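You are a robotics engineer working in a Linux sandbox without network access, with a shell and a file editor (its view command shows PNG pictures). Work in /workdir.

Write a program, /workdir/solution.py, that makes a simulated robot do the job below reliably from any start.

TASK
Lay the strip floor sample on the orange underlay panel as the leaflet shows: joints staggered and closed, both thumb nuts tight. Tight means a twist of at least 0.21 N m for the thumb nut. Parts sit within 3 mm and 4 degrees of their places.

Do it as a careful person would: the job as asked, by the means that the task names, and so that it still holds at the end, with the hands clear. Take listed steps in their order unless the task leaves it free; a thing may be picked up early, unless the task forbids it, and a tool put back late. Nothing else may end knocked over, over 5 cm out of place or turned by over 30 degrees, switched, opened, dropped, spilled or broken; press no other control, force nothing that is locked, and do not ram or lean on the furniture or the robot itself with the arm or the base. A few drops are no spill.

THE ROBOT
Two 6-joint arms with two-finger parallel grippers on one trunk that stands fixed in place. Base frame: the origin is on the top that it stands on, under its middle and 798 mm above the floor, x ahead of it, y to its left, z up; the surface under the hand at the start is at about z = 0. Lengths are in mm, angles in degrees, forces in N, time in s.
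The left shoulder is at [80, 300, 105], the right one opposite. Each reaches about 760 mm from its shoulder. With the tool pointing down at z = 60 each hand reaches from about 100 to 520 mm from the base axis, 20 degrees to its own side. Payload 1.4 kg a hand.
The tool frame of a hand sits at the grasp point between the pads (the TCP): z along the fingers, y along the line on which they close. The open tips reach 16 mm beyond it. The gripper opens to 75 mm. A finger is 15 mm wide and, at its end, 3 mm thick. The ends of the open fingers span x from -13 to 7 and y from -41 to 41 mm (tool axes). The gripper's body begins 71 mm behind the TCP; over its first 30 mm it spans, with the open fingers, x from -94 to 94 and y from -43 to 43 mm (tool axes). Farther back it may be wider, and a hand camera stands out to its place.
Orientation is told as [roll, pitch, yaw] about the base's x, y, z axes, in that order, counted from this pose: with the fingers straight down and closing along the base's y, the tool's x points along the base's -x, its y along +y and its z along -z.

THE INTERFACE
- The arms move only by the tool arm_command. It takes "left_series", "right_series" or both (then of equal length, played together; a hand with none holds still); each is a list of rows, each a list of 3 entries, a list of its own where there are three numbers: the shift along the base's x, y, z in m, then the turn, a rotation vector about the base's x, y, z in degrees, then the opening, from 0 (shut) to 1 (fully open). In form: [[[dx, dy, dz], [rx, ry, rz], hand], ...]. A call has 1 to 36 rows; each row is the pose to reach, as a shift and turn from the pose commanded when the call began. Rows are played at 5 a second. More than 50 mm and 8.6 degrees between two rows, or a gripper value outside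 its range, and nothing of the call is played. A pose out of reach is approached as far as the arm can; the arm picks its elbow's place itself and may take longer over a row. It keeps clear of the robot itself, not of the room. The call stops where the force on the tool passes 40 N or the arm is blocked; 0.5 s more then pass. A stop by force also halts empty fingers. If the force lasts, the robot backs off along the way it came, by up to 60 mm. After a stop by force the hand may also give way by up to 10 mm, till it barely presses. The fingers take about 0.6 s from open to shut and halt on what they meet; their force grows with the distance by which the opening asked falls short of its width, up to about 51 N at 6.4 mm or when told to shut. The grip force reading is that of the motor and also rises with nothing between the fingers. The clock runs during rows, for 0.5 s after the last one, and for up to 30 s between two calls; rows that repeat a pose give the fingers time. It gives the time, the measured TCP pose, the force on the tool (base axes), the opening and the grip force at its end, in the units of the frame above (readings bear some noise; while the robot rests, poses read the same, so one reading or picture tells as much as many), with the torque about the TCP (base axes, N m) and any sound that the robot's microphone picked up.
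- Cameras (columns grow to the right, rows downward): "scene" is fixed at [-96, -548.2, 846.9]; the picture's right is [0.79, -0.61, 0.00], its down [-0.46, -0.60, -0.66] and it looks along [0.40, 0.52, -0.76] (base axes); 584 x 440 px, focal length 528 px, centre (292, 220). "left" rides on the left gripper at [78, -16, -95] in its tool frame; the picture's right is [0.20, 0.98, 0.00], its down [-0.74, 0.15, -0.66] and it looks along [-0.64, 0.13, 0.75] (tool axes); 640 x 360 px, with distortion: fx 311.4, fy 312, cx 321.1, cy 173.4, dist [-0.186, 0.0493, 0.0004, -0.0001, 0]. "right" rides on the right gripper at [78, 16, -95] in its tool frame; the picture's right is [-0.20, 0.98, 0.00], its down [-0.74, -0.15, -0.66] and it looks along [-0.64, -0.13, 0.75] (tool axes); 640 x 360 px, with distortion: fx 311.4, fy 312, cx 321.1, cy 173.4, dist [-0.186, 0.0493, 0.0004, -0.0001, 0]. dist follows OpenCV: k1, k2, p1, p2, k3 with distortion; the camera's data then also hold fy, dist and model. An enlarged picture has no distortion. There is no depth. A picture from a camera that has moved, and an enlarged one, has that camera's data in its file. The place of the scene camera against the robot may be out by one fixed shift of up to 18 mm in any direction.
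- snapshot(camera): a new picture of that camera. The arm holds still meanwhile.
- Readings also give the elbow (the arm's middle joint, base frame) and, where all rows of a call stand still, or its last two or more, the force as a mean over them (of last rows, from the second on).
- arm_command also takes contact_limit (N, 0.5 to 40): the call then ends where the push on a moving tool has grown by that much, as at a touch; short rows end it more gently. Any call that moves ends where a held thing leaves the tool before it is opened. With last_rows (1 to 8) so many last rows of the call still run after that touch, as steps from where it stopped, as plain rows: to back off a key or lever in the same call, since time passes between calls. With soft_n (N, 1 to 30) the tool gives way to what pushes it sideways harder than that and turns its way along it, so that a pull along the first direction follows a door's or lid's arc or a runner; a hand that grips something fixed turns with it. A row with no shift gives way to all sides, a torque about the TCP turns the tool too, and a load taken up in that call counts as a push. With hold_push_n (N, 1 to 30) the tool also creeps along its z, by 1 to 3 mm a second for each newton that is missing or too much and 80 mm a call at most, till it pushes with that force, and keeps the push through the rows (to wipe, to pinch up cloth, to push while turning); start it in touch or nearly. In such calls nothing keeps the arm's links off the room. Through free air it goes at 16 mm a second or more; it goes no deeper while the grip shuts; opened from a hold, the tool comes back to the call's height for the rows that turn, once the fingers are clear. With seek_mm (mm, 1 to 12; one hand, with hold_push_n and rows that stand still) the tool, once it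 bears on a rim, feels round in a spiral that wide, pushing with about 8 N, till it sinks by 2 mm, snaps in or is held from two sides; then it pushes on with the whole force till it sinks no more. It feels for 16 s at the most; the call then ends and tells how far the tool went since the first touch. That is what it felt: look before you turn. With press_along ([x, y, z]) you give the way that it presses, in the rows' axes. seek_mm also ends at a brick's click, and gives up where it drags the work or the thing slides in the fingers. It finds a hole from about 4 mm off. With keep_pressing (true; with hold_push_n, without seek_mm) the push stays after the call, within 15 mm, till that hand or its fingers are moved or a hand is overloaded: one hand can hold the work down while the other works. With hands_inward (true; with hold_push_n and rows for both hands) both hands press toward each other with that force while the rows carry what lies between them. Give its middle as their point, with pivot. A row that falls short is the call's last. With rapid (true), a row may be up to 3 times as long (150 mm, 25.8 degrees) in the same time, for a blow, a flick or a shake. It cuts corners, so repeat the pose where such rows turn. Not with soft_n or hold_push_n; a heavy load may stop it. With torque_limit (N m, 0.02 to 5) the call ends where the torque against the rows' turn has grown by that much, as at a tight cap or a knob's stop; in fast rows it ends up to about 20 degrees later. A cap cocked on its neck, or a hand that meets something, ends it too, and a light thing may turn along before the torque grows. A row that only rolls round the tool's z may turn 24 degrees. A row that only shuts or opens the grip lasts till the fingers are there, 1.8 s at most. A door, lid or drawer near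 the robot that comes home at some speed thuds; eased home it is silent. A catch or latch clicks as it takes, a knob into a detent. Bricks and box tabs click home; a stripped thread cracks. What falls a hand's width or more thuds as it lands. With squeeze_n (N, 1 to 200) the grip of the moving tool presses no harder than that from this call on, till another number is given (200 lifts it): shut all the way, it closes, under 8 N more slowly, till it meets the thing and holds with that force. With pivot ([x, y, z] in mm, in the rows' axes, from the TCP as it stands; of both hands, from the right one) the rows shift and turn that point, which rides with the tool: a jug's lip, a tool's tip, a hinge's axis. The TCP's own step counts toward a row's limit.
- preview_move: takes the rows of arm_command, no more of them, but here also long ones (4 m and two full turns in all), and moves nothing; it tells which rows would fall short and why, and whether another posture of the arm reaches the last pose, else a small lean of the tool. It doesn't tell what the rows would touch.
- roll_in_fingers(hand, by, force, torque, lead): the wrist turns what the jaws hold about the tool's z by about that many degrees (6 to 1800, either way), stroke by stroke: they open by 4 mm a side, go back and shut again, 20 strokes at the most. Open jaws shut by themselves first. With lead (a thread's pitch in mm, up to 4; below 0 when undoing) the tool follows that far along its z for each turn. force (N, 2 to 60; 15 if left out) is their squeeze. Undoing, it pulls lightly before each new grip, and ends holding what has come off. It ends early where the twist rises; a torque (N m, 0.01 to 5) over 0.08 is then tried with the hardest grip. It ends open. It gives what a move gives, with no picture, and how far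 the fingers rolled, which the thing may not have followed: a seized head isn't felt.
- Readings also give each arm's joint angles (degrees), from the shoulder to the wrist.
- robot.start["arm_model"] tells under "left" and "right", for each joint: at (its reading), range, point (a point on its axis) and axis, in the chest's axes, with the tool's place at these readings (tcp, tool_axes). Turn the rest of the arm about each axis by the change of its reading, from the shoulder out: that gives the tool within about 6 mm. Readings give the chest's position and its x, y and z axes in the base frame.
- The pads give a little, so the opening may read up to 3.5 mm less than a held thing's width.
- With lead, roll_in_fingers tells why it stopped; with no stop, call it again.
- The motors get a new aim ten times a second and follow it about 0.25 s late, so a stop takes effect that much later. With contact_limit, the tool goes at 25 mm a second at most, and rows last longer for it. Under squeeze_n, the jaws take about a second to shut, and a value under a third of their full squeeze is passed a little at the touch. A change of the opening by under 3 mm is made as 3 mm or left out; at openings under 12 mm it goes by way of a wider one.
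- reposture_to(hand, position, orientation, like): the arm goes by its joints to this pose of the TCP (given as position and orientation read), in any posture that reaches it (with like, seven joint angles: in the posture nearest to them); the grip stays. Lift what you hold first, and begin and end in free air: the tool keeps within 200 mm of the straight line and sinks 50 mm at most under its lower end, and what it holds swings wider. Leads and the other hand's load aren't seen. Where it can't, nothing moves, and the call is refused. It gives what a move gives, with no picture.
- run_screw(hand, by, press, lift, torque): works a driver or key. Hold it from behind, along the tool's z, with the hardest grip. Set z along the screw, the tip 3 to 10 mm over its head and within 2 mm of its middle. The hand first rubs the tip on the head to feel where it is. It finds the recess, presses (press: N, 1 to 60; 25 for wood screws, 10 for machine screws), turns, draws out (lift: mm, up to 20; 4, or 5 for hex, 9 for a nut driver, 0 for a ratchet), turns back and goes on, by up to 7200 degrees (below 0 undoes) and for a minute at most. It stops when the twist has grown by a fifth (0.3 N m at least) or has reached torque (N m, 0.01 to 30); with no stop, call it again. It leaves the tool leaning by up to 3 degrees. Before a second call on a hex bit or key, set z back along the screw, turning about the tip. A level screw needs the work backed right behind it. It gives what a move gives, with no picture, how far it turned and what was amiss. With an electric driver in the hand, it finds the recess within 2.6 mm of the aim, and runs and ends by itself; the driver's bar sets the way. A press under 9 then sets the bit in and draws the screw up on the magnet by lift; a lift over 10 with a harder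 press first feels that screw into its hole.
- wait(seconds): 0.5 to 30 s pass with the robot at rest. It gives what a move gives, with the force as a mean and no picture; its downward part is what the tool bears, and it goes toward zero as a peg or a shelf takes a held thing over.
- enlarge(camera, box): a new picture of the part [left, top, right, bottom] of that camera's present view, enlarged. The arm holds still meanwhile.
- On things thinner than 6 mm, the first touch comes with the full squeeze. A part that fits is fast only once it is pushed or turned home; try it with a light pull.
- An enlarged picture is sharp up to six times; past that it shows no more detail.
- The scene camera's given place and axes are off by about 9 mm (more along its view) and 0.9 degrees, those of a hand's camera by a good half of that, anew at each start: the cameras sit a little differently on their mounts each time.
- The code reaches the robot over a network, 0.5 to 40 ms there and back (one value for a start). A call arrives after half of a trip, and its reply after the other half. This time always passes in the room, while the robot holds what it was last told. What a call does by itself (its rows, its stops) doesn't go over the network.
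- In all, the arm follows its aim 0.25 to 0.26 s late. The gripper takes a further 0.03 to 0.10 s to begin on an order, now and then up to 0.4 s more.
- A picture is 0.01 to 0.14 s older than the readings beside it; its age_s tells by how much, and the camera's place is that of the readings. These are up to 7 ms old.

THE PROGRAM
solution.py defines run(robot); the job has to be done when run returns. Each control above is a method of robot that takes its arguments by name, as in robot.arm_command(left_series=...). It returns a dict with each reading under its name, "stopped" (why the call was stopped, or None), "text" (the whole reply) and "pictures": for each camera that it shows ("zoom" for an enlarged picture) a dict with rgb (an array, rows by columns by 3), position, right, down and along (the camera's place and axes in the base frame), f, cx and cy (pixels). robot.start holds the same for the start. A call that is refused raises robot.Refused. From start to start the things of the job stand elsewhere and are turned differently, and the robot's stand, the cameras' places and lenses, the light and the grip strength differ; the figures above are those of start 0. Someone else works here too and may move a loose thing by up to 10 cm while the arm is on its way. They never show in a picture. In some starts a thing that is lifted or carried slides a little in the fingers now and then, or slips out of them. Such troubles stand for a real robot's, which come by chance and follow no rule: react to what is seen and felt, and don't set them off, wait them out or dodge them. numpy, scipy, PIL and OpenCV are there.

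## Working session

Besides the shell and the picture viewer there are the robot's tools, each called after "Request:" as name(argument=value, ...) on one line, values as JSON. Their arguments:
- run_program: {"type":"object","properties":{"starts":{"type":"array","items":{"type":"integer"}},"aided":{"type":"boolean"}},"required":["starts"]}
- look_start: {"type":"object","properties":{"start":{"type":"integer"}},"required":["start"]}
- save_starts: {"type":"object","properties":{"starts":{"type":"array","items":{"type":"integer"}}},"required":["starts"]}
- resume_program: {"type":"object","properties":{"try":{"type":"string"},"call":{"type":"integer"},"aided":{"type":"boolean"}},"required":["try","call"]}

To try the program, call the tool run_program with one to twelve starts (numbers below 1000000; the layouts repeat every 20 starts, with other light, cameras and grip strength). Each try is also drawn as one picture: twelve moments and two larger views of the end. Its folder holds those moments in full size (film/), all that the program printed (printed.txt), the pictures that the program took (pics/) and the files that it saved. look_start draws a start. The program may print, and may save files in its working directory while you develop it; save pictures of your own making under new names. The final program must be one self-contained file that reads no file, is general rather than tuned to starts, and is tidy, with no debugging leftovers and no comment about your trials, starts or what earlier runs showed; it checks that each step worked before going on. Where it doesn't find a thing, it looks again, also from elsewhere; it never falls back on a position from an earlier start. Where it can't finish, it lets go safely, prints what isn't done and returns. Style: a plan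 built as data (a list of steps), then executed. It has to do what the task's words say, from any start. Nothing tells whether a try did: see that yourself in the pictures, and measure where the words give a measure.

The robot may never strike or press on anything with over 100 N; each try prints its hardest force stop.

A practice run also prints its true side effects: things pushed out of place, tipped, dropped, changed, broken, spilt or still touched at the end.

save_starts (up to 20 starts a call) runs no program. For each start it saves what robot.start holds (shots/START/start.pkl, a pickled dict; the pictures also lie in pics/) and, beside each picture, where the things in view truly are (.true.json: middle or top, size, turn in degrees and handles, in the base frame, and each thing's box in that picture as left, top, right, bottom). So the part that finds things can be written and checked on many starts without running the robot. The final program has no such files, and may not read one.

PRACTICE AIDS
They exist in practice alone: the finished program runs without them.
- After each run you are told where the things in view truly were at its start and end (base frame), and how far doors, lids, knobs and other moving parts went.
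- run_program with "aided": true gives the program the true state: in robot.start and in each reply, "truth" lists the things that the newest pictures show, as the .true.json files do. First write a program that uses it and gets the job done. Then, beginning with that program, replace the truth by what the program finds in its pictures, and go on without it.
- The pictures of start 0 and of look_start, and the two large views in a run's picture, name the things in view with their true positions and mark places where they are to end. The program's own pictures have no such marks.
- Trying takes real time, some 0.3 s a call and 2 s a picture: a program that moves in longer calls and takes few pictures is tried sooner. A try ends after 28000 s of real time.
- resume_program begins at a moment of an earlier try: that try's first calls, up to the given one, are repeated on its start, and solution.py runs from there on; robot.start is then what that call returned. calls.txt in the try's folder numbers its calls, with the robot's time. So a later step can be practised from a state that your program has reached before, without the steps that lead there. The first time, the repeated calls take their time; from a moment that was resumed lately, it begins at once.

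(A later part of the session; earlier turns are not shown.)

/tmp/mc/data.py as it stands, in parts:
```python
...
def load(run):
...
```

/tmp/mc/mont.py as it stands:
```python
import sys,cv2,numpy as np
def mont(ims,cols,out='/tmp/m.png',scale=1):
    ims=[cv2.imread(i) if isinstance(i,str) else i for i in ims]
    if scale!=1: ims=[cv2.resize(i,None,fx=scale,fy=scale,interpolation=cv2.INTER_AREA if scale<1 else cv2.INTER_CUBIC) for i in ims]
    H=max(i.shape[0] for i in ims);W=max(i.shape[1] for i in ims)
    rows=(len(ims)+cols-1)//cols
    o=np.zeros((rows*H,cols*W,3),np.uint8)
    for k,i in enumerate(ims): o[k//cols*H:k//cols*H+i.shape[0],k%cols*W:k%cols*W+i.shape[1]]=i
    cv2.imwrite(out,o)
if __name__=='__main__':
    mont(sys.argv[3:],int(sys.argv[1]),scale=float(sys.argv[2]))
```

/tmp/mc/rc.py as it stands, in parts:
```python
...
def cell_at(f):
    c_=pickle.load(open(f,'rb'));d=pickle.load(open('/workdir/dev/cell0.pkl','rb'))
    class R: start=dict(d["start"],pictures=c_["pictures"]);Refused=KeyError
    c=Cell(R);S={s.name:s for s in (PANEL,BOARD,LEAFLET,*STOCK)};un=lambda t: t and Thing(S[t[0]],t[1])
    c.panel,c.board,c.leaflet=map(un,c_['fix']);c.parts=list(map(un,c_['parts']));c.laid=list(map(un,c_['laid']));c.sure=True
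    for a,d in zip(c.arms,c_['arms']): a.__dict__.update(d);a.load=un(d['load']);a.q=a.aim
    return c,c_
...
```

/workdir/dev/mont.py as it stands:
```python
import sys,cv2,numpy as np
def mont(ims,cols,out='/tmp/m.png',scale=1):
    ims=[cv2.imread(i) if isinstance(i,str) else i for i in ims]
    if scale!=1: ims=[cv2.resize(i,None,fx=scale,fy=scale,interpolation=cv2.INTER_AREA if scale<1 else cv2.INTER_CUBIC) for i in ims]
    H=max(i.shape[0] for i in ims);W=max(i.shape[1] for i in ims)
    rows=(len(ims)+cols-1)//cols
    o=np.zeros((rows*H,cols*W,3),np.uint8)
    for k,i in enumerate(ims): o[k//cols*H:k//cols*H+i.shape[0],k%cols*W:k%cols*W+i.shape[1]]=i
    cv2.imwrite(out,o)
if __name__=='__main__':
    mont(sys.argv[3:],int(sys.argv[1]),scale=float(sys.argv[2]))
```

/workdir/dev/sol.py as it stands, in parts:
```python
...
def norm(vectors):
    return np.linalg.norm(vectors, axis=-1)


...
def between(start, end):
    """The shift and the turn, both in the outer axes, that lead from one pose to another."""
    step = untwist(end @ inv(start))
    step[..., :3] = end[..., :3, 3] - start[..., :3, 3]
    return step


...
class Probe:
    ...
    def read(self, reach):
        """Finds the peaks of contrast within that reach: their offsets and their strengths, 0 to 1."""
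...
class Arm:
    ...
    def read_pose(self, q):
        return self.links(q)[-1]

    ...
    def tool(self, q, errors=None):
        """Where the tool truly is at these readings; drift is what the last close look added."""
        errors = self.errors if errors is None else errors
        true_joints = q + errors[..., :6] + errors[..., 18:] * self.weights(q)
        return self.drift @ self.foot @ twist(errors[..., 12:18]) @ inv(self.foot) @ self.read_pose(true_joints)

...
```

View /workdir/runs/028_start1006/film.png

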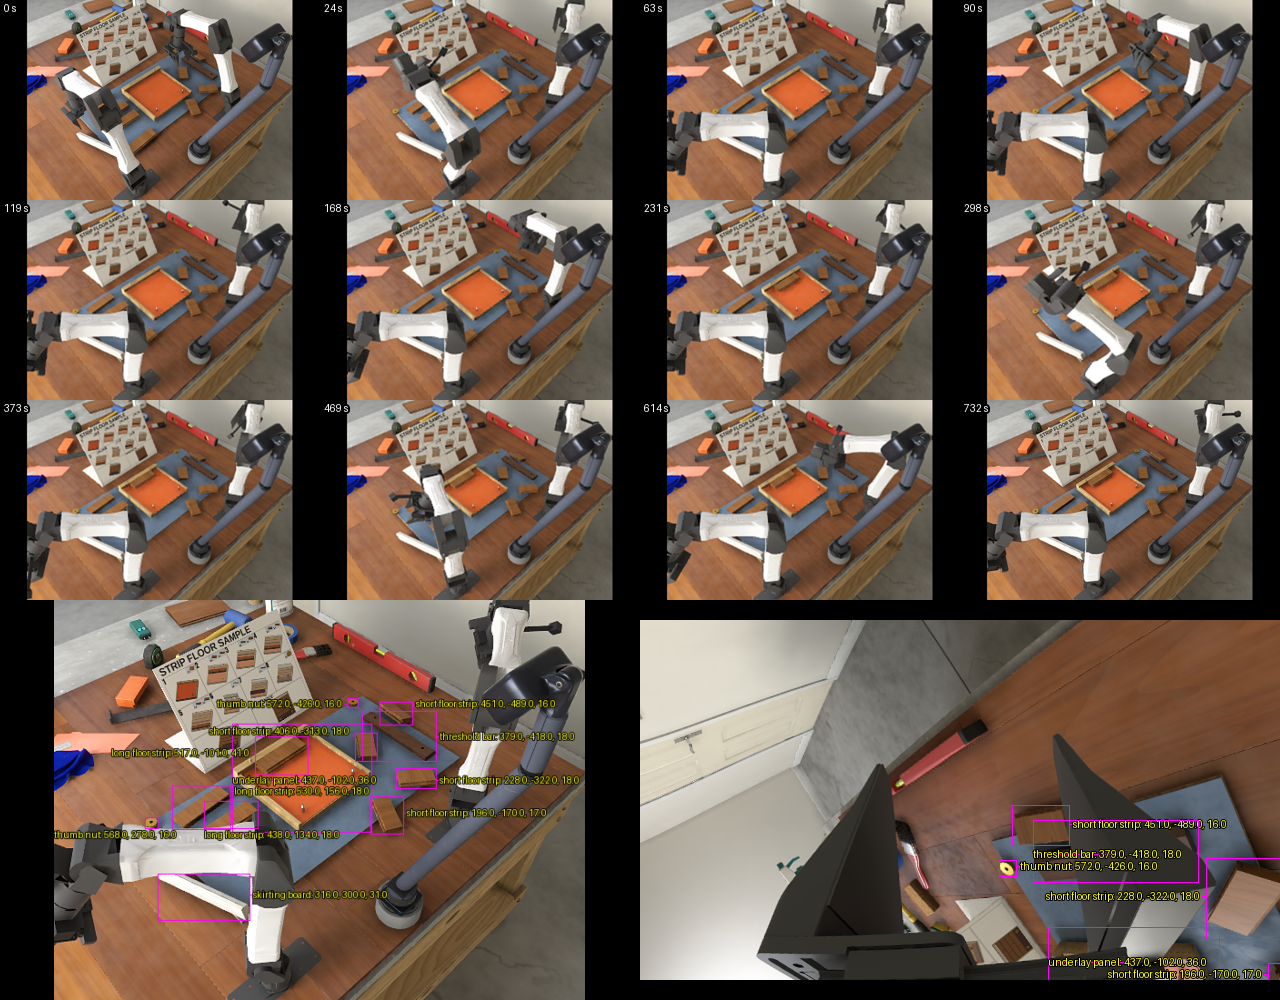

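View /workdir/runs/028_start1002/film.png

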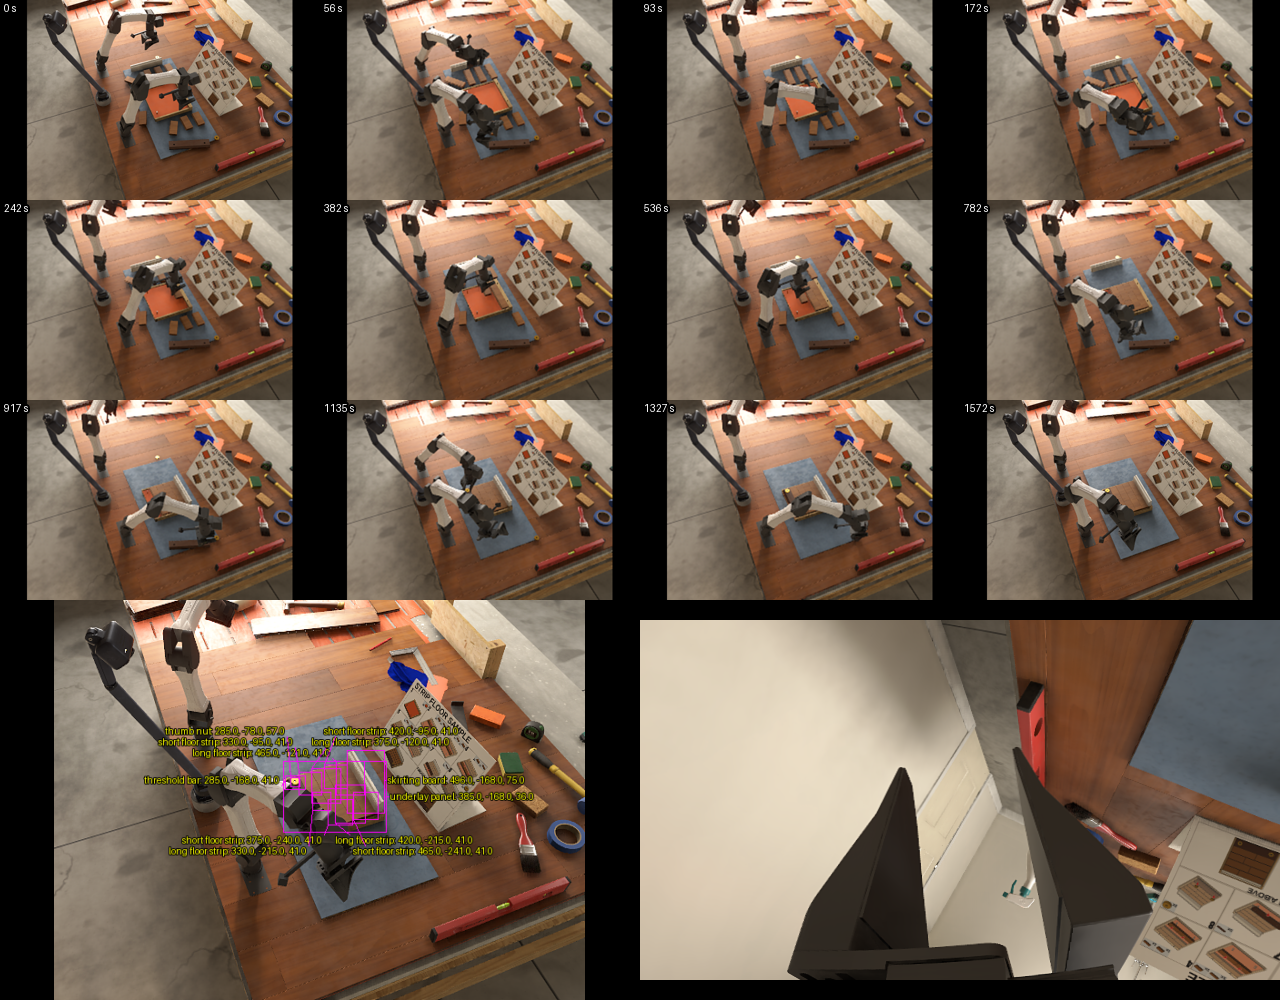

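```bash
cd /workdir; dev/lg 1002 'sway|learn|spot|tighten|^stroke ' | sed -n '/STEP right thumb/,$p' | cut -c1-200 | head -60; echo ======; dev/lg 1004 'sway|learn|spot' | sed -n '/STEP row 2, left/,/STEP row 2, right/p' | cut -c1-200 | head -32; echo =====; dev/lg 1013 'sway|learn|spot' | sed -n '/STEP row 4, left/,/STEP row 4, right/p' | cut -c1-200 | head -24
```

```text
STEP right thumb nut
move thumb nut right 8.0 False [3.58 3.58 20.56 -42.09 -17.43 -129.54]
[99] inspect thumb nut s0.57 e[0.33 0.33] n95 [-2.04 0.42 3.32 -2.49 -0.14 -97.27] [0.63 0.6 0.52 0.57 0.4 ] t 1238.1
move thumb nut right 7.4 False [-3.58 2.07 20.86 -7.85 -29.31 -29.31]
[100] last thumb nut s0.37 e[0.33 0.33] n50 [0.4 2.66 -0.15 -0.14 -0.24 0.02] 0.37 t 1244.1
TROUBLE right thumb nut the thumb nut isn't where it was
 STOP right 1250.8 stopped in row 17 (right hand): the arm was blocked; the commanded pose is now the measured one
TROUBLE right thumb nut the right arm was stopped: stopped in row 17 (right hand): the arm was blocked; the commanded pose is now the measured one
[101] refind panel s0.75 e[0.84 0.73] n864 [0.73 0.12 -0.72 -0.02 0.13 0.18] t 1300.6
move thumb nut right 9.8 False [-3.58 2.07 20.86 -7.85 -29.31 -29.31]
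[102] inspect thumb nut s0.51 e[0.33 0.33] n118 [0.16 -2.42 2.1 -2.75 -1.39 -0.13] [0.72 0.5 0.7 0.33 0.4 ] t 1316.2
move thumb nut right 9.1 False [-3.58 2.07 20.86 -7.85 -29.31 -29.31]
[103] last thumb nut s0.86 e[0.33 0.33] n51 [5.63 -0.78 0.94 0.8 0.53 -0.04] 0.86 t 1323.3
 glide right [0.68 1.4 -3.46 -0.05 -0. 0.17] [-1.2, 0.0, -0.3]
 glide right [-0.43 -1.03 -2.53 0.08 0.38 -0.08] [-2.4, 0.9, -1.7]
 settle right [-0.07 0.55 1.61 -0.07 -0.23 0.02]
 settle right [0.26 0.57 -0.59 -0.06 -0.23 0.02]
width 28.5 58.0
 glide right [3.18 -1.26 8.98 -0.5 -1.35 -0.1 ] [0.3, 0.2, -0.2]
sighting 0.98 [-0. 25. 25.] [-2. -4. 119. 71. 30. -91.]
[104] stud stud s0.78 e[0.51 0.33] n31 [1.12 -1.07 0.23 0. -0. 0. ] t 1340.8
[105] held thumb nut s0.88 e[0.33 0.33] n38 [-1.58 -0.12 0.64 0.96 0.68 0. ] t 1340.8
 glide right [1.49 0.35 1.04 0.22 -0.38 -0.11] [-0.6, 0.0, 0.0]
 settle right [-0.27 0.01 0.03 -0. -0.03 0.27]
 glide right [-0.08 0.55 0.6 0.05 -0.03 -0.13] [0.8, -0.3, -1.5]
 glide right [-0.09 -0.16 0.24 0.2 -0.04 0.09] [-0.4, 0.4, -0.5]
 glide right [-0.23 -0.19 -2.06 -0.08 0.23 0.22] [-1.2, -1.0, 0.6]
first turn 165.0 [21. -1. 118. 74. -31. 98.] [-2.2, -1.4, -1.2] [-3.08 2.87 -1.87 -1.42 1.65 -164.71]
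 glide right [0.5 0.24 6.32 0.15 -0.39 0.97] [-2.4, -0.3, -6.2]
 glide right [0.08 0.23 -0.03 0.09 -0.32 0.31] [-0.5, 0.0, -1.3]
 glide right [0.49 0.03 1.77 0.4 -0.48 -0.11] [-0.3, 0.0, -0.7]
strokes right 180 [0.04 0.03 21.64 -7.85 -2.1 -149.82]
[106] nut thumb nut s0.90 e[0.33 0.33] n48 [0.53 -0.79 -0.37 -0.03 0.08 -0. ] 47.6 t 1377.7
 glide right [-0.55 -0.41 0.77 0.14 -0.15 0.08] [0.3, -0.3, -0.2]
 glide right [0.37 0.02 0.34 0.11 -0.06 -0.01] [-0.6, -0.2, -1.0]
 glide right [-0.06 0.26 -0.28 0.04 -0.11 -0.12] [-0.1, 0.7, 0.5]
[107] nut thumb nut s0.91 e[0.33 0.33] n52 [0.06 0.19 0.01 -0.06 0.06 -0. ] 46.4 t 1411.1
 glide right [0.05 -0.22 -0.33 -0.02 -0.03 -0.01] [0.3, -0.2, -0.2]
 glide right [0.35 -0.25 0.04 0.04 0.02 0.1 ] [0.1, -0.4, 0.2]
[108] nut thumb nut s0.89 e[0.33 0.33] n52 [-0.14 -0.15 0.05 -0.03 0.08 -0. ] 45.2 t 1441.9
 glide right [0.13 0.52 -0.85 -0.25 0.18 0.11] [-0.1, -0.7, -0.3]
 glide right [-0.82 -0.32 -0.39 -0.15 0.24 -0.28] [0.1, -0.1, -1.2]
[109] nut thumb nut s0.88 e[0.33 0.33] n52 [-0.24 0.12 0.01 -0.03 0.07 -0. ] 44.0 t 1472.8
 glide right [-0.32 -0.08 -0.46 -0.04 -0.03 0.09] [1.1, 0.2, 0.1]
 glide right [0.14 0.45 -0.08 -0.03 0.2 -0.08] [0.0, 0.3, -0.1]
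[110] nut thumb nut s0.89 e[0.33 0.33] n52 [0.22 -0.18 -0.02 -0.04 0.06 -0. ] 42.7 t 1503.7
 glide right [-0.46 0.17 0. -0.21 0.1 0.1 ] [0.4, -0.3, 0.2]
 glide right [-0.38 0.62 -0.97 -0.24 0.18 0.01] [1.7, -0.3, 0.1]
[111] nut thumb nut s0.90 e[0.33 0.33] n52 [-0.42 0.21 -0.03 -0.05 0.07 -0. ] 41.4 t 1534.5
 glide right [0.18 -0.02 -0.15 0.08 -0.07 0.19] [-0.8, 0.6, 0.7]
 glide right [0.42 -0.66 -0.27 0.01 -0.11 -0.12] [0.1, 0.5, -0.7]
 STOP right 1555.2 stopped in row 6 (right hand): the torque grew by the amount asked; the commanded pose is now the measured one
[112] nut thumb nut s0.90 e[0.33 0.33] n49 [0.84 1.12 0.25 0.01 0.13 0. ] 40.9 t 1565.8
======
STEP row 2, left strip
move short strip right 5.4 False [3.15 -0. 19.96 37.42 -0. 176.07]
[16] inspect short strip s0.67 e[0.39 0.79] n207 [0.3 -0.47 -2.59 0.14 0.44 0.05] [0.82 0.82 0.68 0.49 0.5 ] t 309.2
move short strip right 5.5 False [3.15 -0. 19.96 37.42 -0. 176.07]
[17] last short strip s0.87 e[0.74 0.33] n49 [-2.66 0.27 1.02 -0.28 -0.32 0.13] 0.62 t 314.0
 glide right [-13.53 -8.45 -13.63 4.3 2.47 -3.37] [-0.2, 0.3, -0.1]
 glide right [-12.23 -10.32 -12.17 3.89 2.48 -3.14] [0.4, -0.1, 0.7]
TROUBLE row 2, left strip the fingers don't get down round the short strip
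[18] refind panel s0.82 e[0.77 0.78] n1261 [-0.76 0.48 -0.23 -0.33 -0.2 -0.03] t 373.7
move short strip right 15.2 True [1. 0. 18.5 0. 0. 0. ]
[19] inspect short strip s0.12 e[0.45 0.08] n183 [-1.61 2.46 0.32 -0.24 -0.1 -179.22] [0.12 0.12 0.12] t 390.8
TROUBLE row 2, left strip the short strip isn't where it was
[20] refind panel s0.83 e[0.83 0.89] n1707 [-0.19 -0.49 -0.61 -0.07 0.13 -0.07] t 444.8
move short strip right 17.3 True [-0.05 0. 19.14 0. -6. 0. ]
[21] inspect short strip s0.78 e[0.73 0.86] n236 [0.47 -0.83 1.26 0.54 -0.19 -0.57] [0.81 0.82 0.61] t 461.6
move short strip right 17.1 True [-0.05 0. 19.14 0. -6. 0. ]
[22] last short strip s0.94 e[0.8 0.81] n77 [-0.4 1.19 -0.11 -0.55 0.06 0.31] 0.72 t 466.3
 glide right [1.4 0.63 -2.21 -0.39 0.29 0.15] [-1.3, 0.6, 0.5]
 glide right [0.05 -0.03 0.47 -0.16 -0.04 0.1 ] [-0.4, -0.6, 1.0]
width 49.3 50.1
 glide right [1.37 0.32 3.24 -0.05 -0.53 0.14] [-0.7, -0.5, -0.4]
[23] held short strip s0.91 e[0.89 0.79] n58 [-0.08 0.53 -1.36 1. 3.25 0.15] t 476.9
 glide right [0.8 -0.1 0.46 0.13 -0.07 0.18] [-0.4, -0.3, -1.0]
 glide right [0.25 0.44 0.85 0.13 -0.06 0.08] [-0.7, 0.4, 0.3]
 glide right [-0.53 -0.47 2.45 0.05 -0.2 -0.06] [0.3, 0.0, -0.5]
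move short strip right 6.7 False [3.15 -0. 19.96 37.42 -0. 176.07]
[24] inspect short strip s0.85 e[0.85 0.81] n201 [-1.2 -1.52 -0.02 -0.51 0.3 0.23] [0.85 0.85 0.64] t 496.6
move short strip right 6.9 False [3.15 -0. 19.96 37.42 -0. 176.07]
[25] last short strip s0.92 e[0.8 0.82] n71 [-0.09 0.34 -0.49 -0.12 0.21 -0.08] 0.69 t 501.1
 glide right [0.44 0.56 0.17 0.06 0.3 0.04] [0.2, 0.1, 0.5]
 glide right [0.34 0.22 1.38 -0.05 -0.09 0.08] [0.5, -0.1, -0.4]
 settle right [-0.85 0.22 -1.01 0.03 0.02 -0.18]
=====
STEP row 4, left strip
move short strip right 16.3 True [14.04 1.6 24.74 -9.92 17.95 -1.57]
[53] inspect short strip s0.78 e[0.6 0.51] n237 [-4.09 -1.34 -1.75 0.3 1.9 -0.79] [0.88 0.88 0.88 0.7 0.65] t 738.7
move short strip right 16.4 True [14.04 1.6 24.74 -9.92 17.95 -1.57]
[54] last short strip s0.79 e[0.42 0.79] n102 [1.89 0.01 -0.37 -1.31 0.09 -0.1 ] 0.76 t 742.8
 glide right [0.86 0.94 3.45 0.11 -0.65 -0.24] [1.6, -0.3, 0.1]
 glide right [0.39 0.08 0.04 0.08 -0.03 -0.05] [-0.4, 0.3, -0.9]
width 45.1 51.7
TROUBLE row 4, left strip the short strip isn't in the fingers
[55] refind panel s0.78 e[0.78 0.62] n1441 [-1.21 -0.08 0.8 -0.28 0.16 0.22] t 805.9
move short strip right 18.5 True [14.04 1.6 24.74 -9.92 17.95 -1.57]
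[56] inspect short strip s0.87 e[0.76 0.81] n201 [1.11 -0.7 -0.64 -0.45 1.08 -0.45] [0.87 0.87 0.78] t 818.4
move short strip right 18.8 True [14.04 1.6 24.74 -9.92 17.95 -1.57]
[57] last short strip s0.81 e[0.33 0.78] n97 [-1.38 1.06 1.17 -0.91 0.58 -0.64] 0.79 t 823.1
 glide right [1.31 -0.48 4.57 0.1 -0.73 -0.1 ] [-0.1, -0.3, -0.8]
 glide right [0.33 0.03 1.15 0.03 -0.23 -0.09] [-0.1, 0.2, -0.7]
width 49.0 51.9
 glide right [1.47 0.42 5.75 0.13 -0.51 0.07] [1.3, -0.3, -0.6]
[58] held short strip s0.82 e[0.49 0.75] n53 [1.27 -0.27 -1.12 -0.24 -1.23 0.19] t 834.7
 glide right [1.02 0.03 1.28 -0.25 -0.4 0.08] [0.4, 0.3, -0.5]
 settle right [1.23 -0.26 1.52 0.1 -0.34 -0.05]
 settle right [0.53 0.23 1.01 0.16 -0.41 -0.02]
 glide right [0.09 0.14 -0.78 -0.16 -0.06 -0.09] [-0.2, -1.1, 0.2]
 glide right [-0.31 0.18 1.31 0.12 -0.14 0.07] [0.8, -0.6, -0.5]
```

```bash
cd /workdir; cat > /tmp/mm.py <<'E'
import sys;sys.path.insert(0,'/workdir/dev')
import os;os.chdir('/workdir/dev')
from rc import *
np.set_printoptions(precision=1,suppress=True,linewidth=200)
def show(run,t0,t1):
    M=pickle.load(open(run+'/mot.pkl','rb'))
    c,k=cell_at(sorted(glob.glob(run+'/ck_*.pkl'))[0])
    for m in M:
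        if t0<=m['clock']<=t1:
            a=[x for x in c.arms if x.name==m['arm']][0]
            print(m['arm'],m['clock'],len(m['rows']),'goal',m['rows'][-1].round(),'q',m['q'].round(),'tool',a.tool(m['q'])[:3,3].round(),m['force'],m['stopped'] and m['stopped'][:40])
            if m['stopped']: print(m['rows'][::3].round())
    print([a.errors[:6] for a in c.arms])
show('/workdir/runs/028_start1002',1240,1262)
show('/workdir/runs/028_start1004',308,330)
E
python3 /tmp/mm.py; python3 dev/mont.py 3 0.6 runs/028_start1002/n099* runs/028_start1002/n100* runs/028_start1002/n112* runs/028_start1004/n016* runs/028_start1004/n017* runs/028_start1004/n019* runs/028_start1013/n053* runs/028_start1013/n054* runs/028_start1013/n057*
```

```text
right 1243.4 21 goal [-25.  53.  45.  55.  -4.   8.] q [-25.  54.  43.  56.  -4.   8.] tool [ 587. -525.   66.] [-1.1, 0.5, -0.2] None
right 1244.1 1 goal [-25.  53.  45.  55.  -4.   8.] q [-25.  54.  43.  56.  -4.   8.] tool [ 587. -525.   66.] [-0.5, 0.4, -0.2] None
right 1245.3 2 goal [-25.  53.  45.  55.  -4.   8.] q [-25.  54.  43.  56.  -4.   8.] tool [ 587. -526.   66.] [-0.8, 0.0, 0.1] None
right 1246.3 2 goal [-25.  57.  32.  64.  -4.   8.] q [-25.  61.  27.  68.  -4.   8.] tool [ 584. -524.   81.] [0.7, -0.7, 0.4] None
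right 1250.8 17 goal [-55.  -8.  88.  62.   0.   8.] q [-55.  -7.  89.  60.  -1.   8.] tool [ 276. -578.  257.] [0.1, 1.3, -0.8] stopped in row 17 (right hand): the arm 
[[-25.  59.  30.  66.  -4.   8.]
 [-25.  57.  29.  67.  -4.   8.]
 [-26.  51.  34.  65.  -4.   8.]
 [-34.  34.  49.  64.  -3.   8.]
 [-44.  14.  68.  63.  -2.   8.]
 [-54.  -5.  86.  62.  -0.   8.]]
left 1255.8 14 goal [  11.  -15.   82.   71.  -44. -100.] q [  11.  -14.   81.   71.  -44. -100.] tool [349. 220. 395.] [0.2, 0.9, 2.0] None
left 1256.6 1 goal [  11.  -15.   82.   71.  -44. -100.] q [  11.  -14.   81.   71.  -44. -100.] tool [349. 220. 395.] [-0.3, 1.1, 0.8] None
left 1258.4 6 goal [  18.  -17.   85.   75.  -53. -104.] q [  17.  -16.   84.   76.  -53. -103.] tool [333. 233. 399.] [0.3, 1.2, 0.4] None
left 1259.1 1 goal [  18.  -17.   85.   75.  -53. -104.] q [  17.  -16.   84.   76.  -53. -103.] tool [333. 233. 399.] [0.4, -0.3, 0.7] None
left 1261.6 9 goal [ -9.  25.  50.  72. -45. -98.] q [ -9.  25.  50.  72. -46. -98.] tool [475. 107. 334.] [-0.7, 0.2, -1.8] None
[array([ 3.1,  0.5,  0.3,  1.7, -2. ,  4.1]), array([ 2.7,  0.4, -1. , -5. , -0.4, -1.4])]
right 308.5 16 goal [ 20. -13. 126.  76.   2. -39.] q [ 25.  -7. 120.  80.  -1. -39.] tool [ 209. -261.  100.] [-0.3, 0.2, -0.2] None
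right 309.2 1 goal [ 20. -13. 126.  76.   2. -39.] q [ 25.  -7. 120.  80.  -1. -39.] tool [ 209. -261.  100.] [0.4, 0.6, 0.4] None
right 313.2 14 goal [  -2.  -26.  139.   71.   23. -100.] q [  6. -26. 136.  70.  19. -95.] tool [ 218. -270.   73.] [0.0, 0.4, 0.4] None
right 314.0 1 goal [  -2.  -26.  139.   71.   23. -100.] q [  6. -26. 136.  70.  19. -95.] tool [ 218. -270.   73.] [-0.3, -0.8, -0.2] None
right 315.6 5 goal [ -1. -25. 142.  68.  23. -99.] q [  7. -25. 138.  67.  19. -94.] tool [ 218. -268.   60.] [-0.2, 0.3, -0.1] None
right 318.7 13 goal [ -1. -24. 145.  62.  23. -99.] q [  7. -25. 143.  62.  19. -93.] tool [ 217. -266.   40.] [0.4, -0.1, 0.7] None
right 319.9 2 goal [ -1. -24. 145.  62.  23. -99.] q [  7. -25. 142.  62.  19. -94.] tool [ 217. -266.   40.] [0.1, -0.1, 0.8] None
right 321.0 3 goal [  7. -26. 137.  68.  19. -94.] q [ 14. -24. 134.  68.  15. -90.] tool [ 229. -256.   76.] [-1.4, -1.1, -2.1] None
right 325.2 18 goal [-55.  -8.  88.  62.   0. -90.] q [-49.  -8.  86.  63.  -8. -89.] tool [ 247. -615.  289.] [0.0, 0.6, 0.5] None
left 330.0 13 goal [  37.  -16.  104.   82.  -37. -103.] q [  38.  -16.  104.   82.  -37. -102.] tool [321. 340. 255.] [0.1, -0.2, 0.9] None
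[array([ 0.3,  0.5, -0.6, -0.4, -0.7,  2.1]), array([ 0.1,  0.8, -0.6, -1.2,  1.2,  3.3])]
```

View /tmp/m.png

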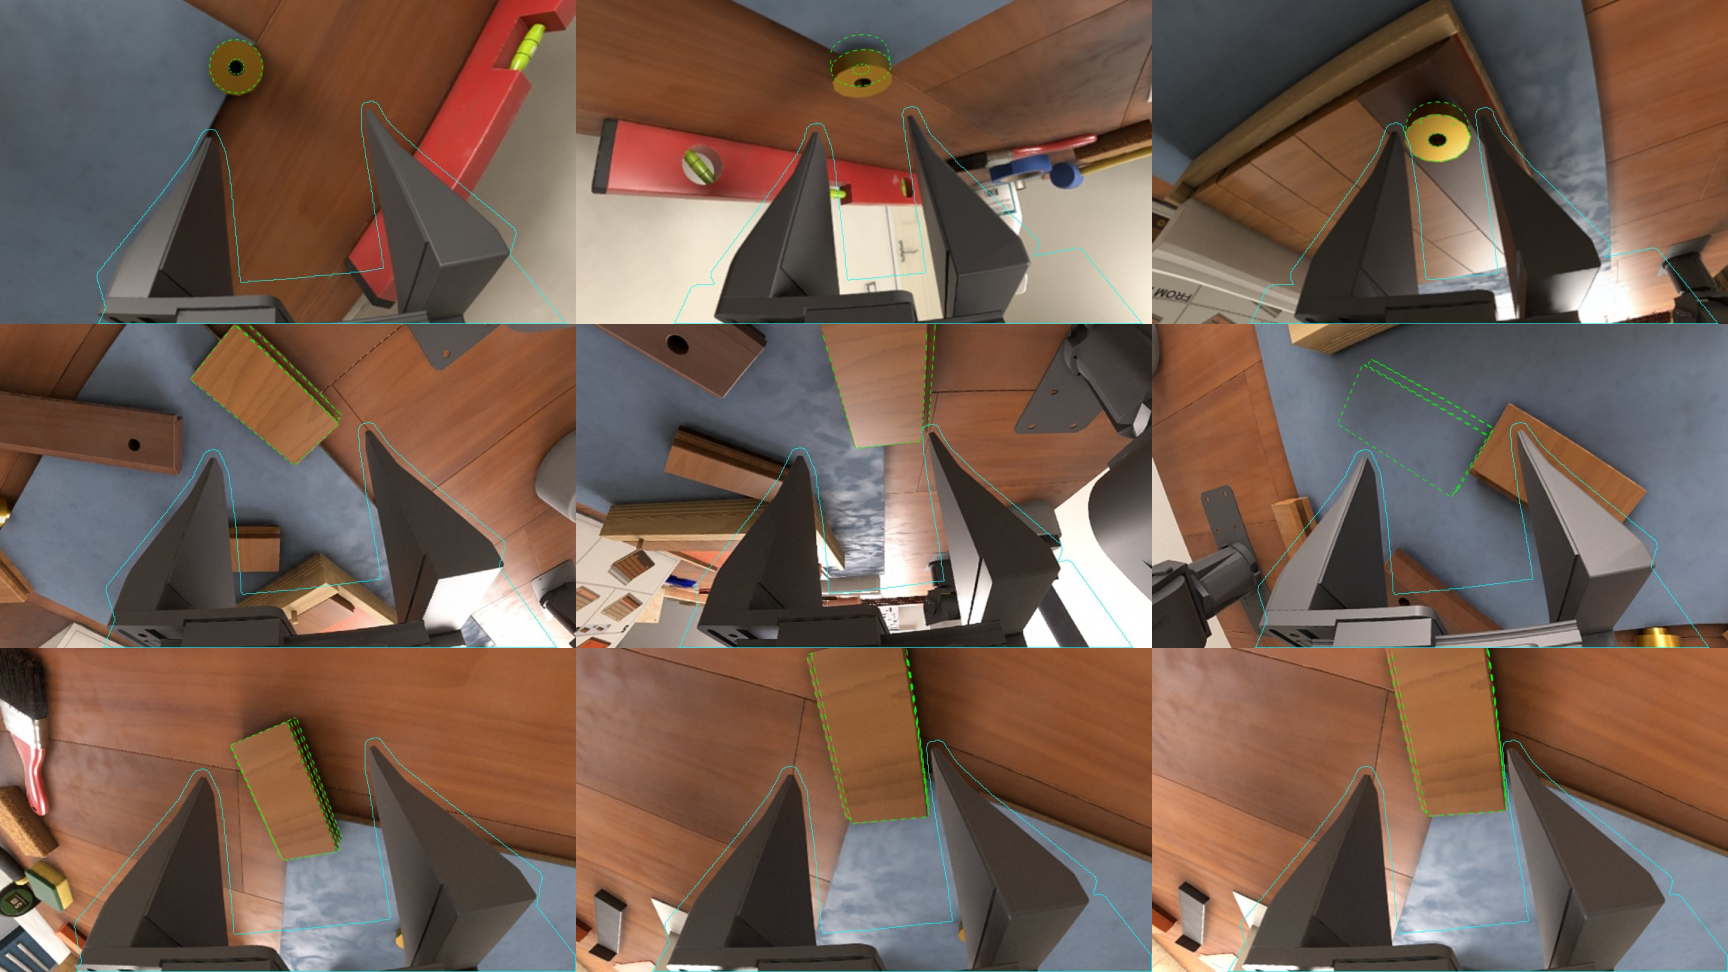

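```bash
cd /workdir; cat > /tmp/mm2.py <<'E'
exec(open('/tmp/mm.py').read().split("show('/workdir")[0])
show('/workdir/runs/028_start1004',288,309)
E
python3 /tmp/mm2.py | cut -c1-160; grep -n "" runs/028_start1004/calls.txt | awk -F'[ :]+' '1' | sed -n '1,3p;150,175p' | cut -c1-260
```

```text
right 288.4 10 goal [ 45.  27.  86.  61.   7. -48.] q [ 46.  27.  86.  61.   6. -47.] tool [337. -30.  55.] [0.9, 1.1, 0.1] None
right 291.8 14 goal [ 43.  24.  91.  60.   7. -50.] q [ 43.  24.  90.  59.   7. -50.] tool [338. -50.  54.] [-0.2, 0.7, 0.1] None
right 292.7 2 goal [ 44.  24.  88.  61.   7. -49.] q [ 44.  24.  88.  61.   7. -49.] tool [337. -46.  60.] [-0.6, -0.7, 1.4] None
right 293.6 2 goal [ 44.  24.  85.  65.   7. -49.] q [ 44.  24.  85.  65.   7. -49.] tool [337. -47.  74.] [0.6, 0.6, -1.0] None
right 298.7 22 goal [  75.    4.  116.   63.  -66. -106.] q [  75.    4.  116.   62.  -66. -107.] tool [295. -66. 191.] [-0.6, 1.3, 0.0] None
right 299.4 1 goal [  75.    4.  116.   63.  -66. -106.] q [  75.    4.  116.   62.  -66. -106.] tool [295. -66. 191.] [0.7, 1.6, 1.0] None
right 303.9 13 goal [ 42. -34. 144.  70. -17. -92.] q [ 46. -30. 141.  70. -21. -93.] tool [ 226. -270.   89.] [0.0, 1.3, 0.7] None
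right 304.6 1 goal [ 42. -34. 144.  70. -17. -92.] q [ 46. -30. 141.  70. -21. -93.] tool [ 226. -270.   89.] [0.6, 1.0, 0.0] None
right 308.5 16 goal [ 20. -13. 126.  76.   2. -39.] q [ 25.  -7. 120.  80.  -1. -39.] tool [ 209. -261.  100.] [-0.3, 0.2, -0.2] None
[array([ 0.3,  0.5, -0.6, -0.4, -0.7,  2.1]), array([ 0.1,  0.8, -0.6, -1.2,  1.2,  3.3])]
1:1 1.9 s arm_command
2:2 3.3 s reposture_to
3:3 5.4 s arm_command
150:150 270.9 s arm_command
151:151 273.8 s arm_command
152:152 274.5 s arm_command
153:153 274.6 s snapshot
154:154 275.5 s arm_command
155:155 276.6 s arm_command
156:156 277.4 s arm_command
157:157 283.2 s arm_command
158:158 285.9 s arm_command
159:159 288.4 s arm_command
160:160 291.8 s arm_command
161:161 292.7 s arm_command
162:162 293.6 s arm_command
163:163 298.7 s arm_command
164:164 299.4 s arm_command
165:165 299.4 s snapshot
166:166 300.5 s wait
167:167 303.9 s arm_command
168:168 304.6 s arm_command
169:169 304.6 s snapshot
170:170 308.5 s arm_command
171:171 309.2 s arm_command
172:172 309.2 s snapshot
173:173 313.2 s arm_command
174:174 314.0 s arm_command
175:175 314.0 s snapshot
```

```bash
cd /workdir; cat > /tmp/mm3.py <<'E'
exec(open('/tmp/mm.py').read().split("def show")[0])
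A=[]
for run in sorted(glob.glob('/workdir/runs/02[678]_*')):
    try: M=pickle.load(open(run+'/mot.pkl','rb'))
    except Exception: continue
    c,k=cell_at(sorted(glob.glob(run+'/ck_*.pkl'))[0]);last=None;cnt=0
    for m in M:
        a=[x for x in c.arms if x.name==m['arm']][0];R=m['rows']
        if len(R)>=8 and np.abs(R[-1]-R[-3]).max()<1e-9 and not m['stopped']:
            d=between(a.read_pose(R[-1]),a.read_pose(m['q']));e=norm(d[:3]);A.append(e)
            if e>12:
                cnt+=1
                if cnt<4: print(run[-9:],m['arm'],m['clock'],R[-1].round(),d.round(),m['load'])
    if cnt>3: print('   ..',cnt)
print(len(A),np.percentile(A,[50,90,99,99.5,99.9]))
E
python3 /tmp/mm3.py | cut -c1-160
```

```text
_start409 left 1109.7 [-35.  39.  58.  58. -31.  49.] [ -1.   3. -12.   2.   1.   1.] True
_start517 left 1095.0 [-41.  42.  52.  53. -24.  43.] [ -2.   4. -13.   2.   1.   1.] True
_start519 right 1292.9 [  9.  41.  62.  71.  34. 100.] [ -3.  -3. -13.  -0.   2.  -0.] True
_start519 right 1316.0 [  9.  40.  68.  65.  34. 100.] [ -5.  -4. -15.  -0.   2.   0.] True
_start519 right 1339.6 [ 10.  39.  69.  64.  33. 100.] [ -6.  -3. -14.  -1.   2.   0.] True
start1004 right 303.9 [ 42. -34. 144.  70. -17. -92.] [15. 11. 12. -3. -3.  4.] False
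start1004 right 308.5 [ 20. -13. 126.  76.   2. -39.] [13. 10. 12. -4.  2.  5.] False
start1004 right 313.2 [  -2.  -26.  139.   71.   23. -100.] [14.  8. 12. -4. -3.  3.] False
start1007 left 1015.5 [-33.  43.  53.  59. -26.  53.] [ -1.   5. -12.   2.   2.   1.] True
3778 [ 1.8  3.7  8.   9.2 15.9]
```

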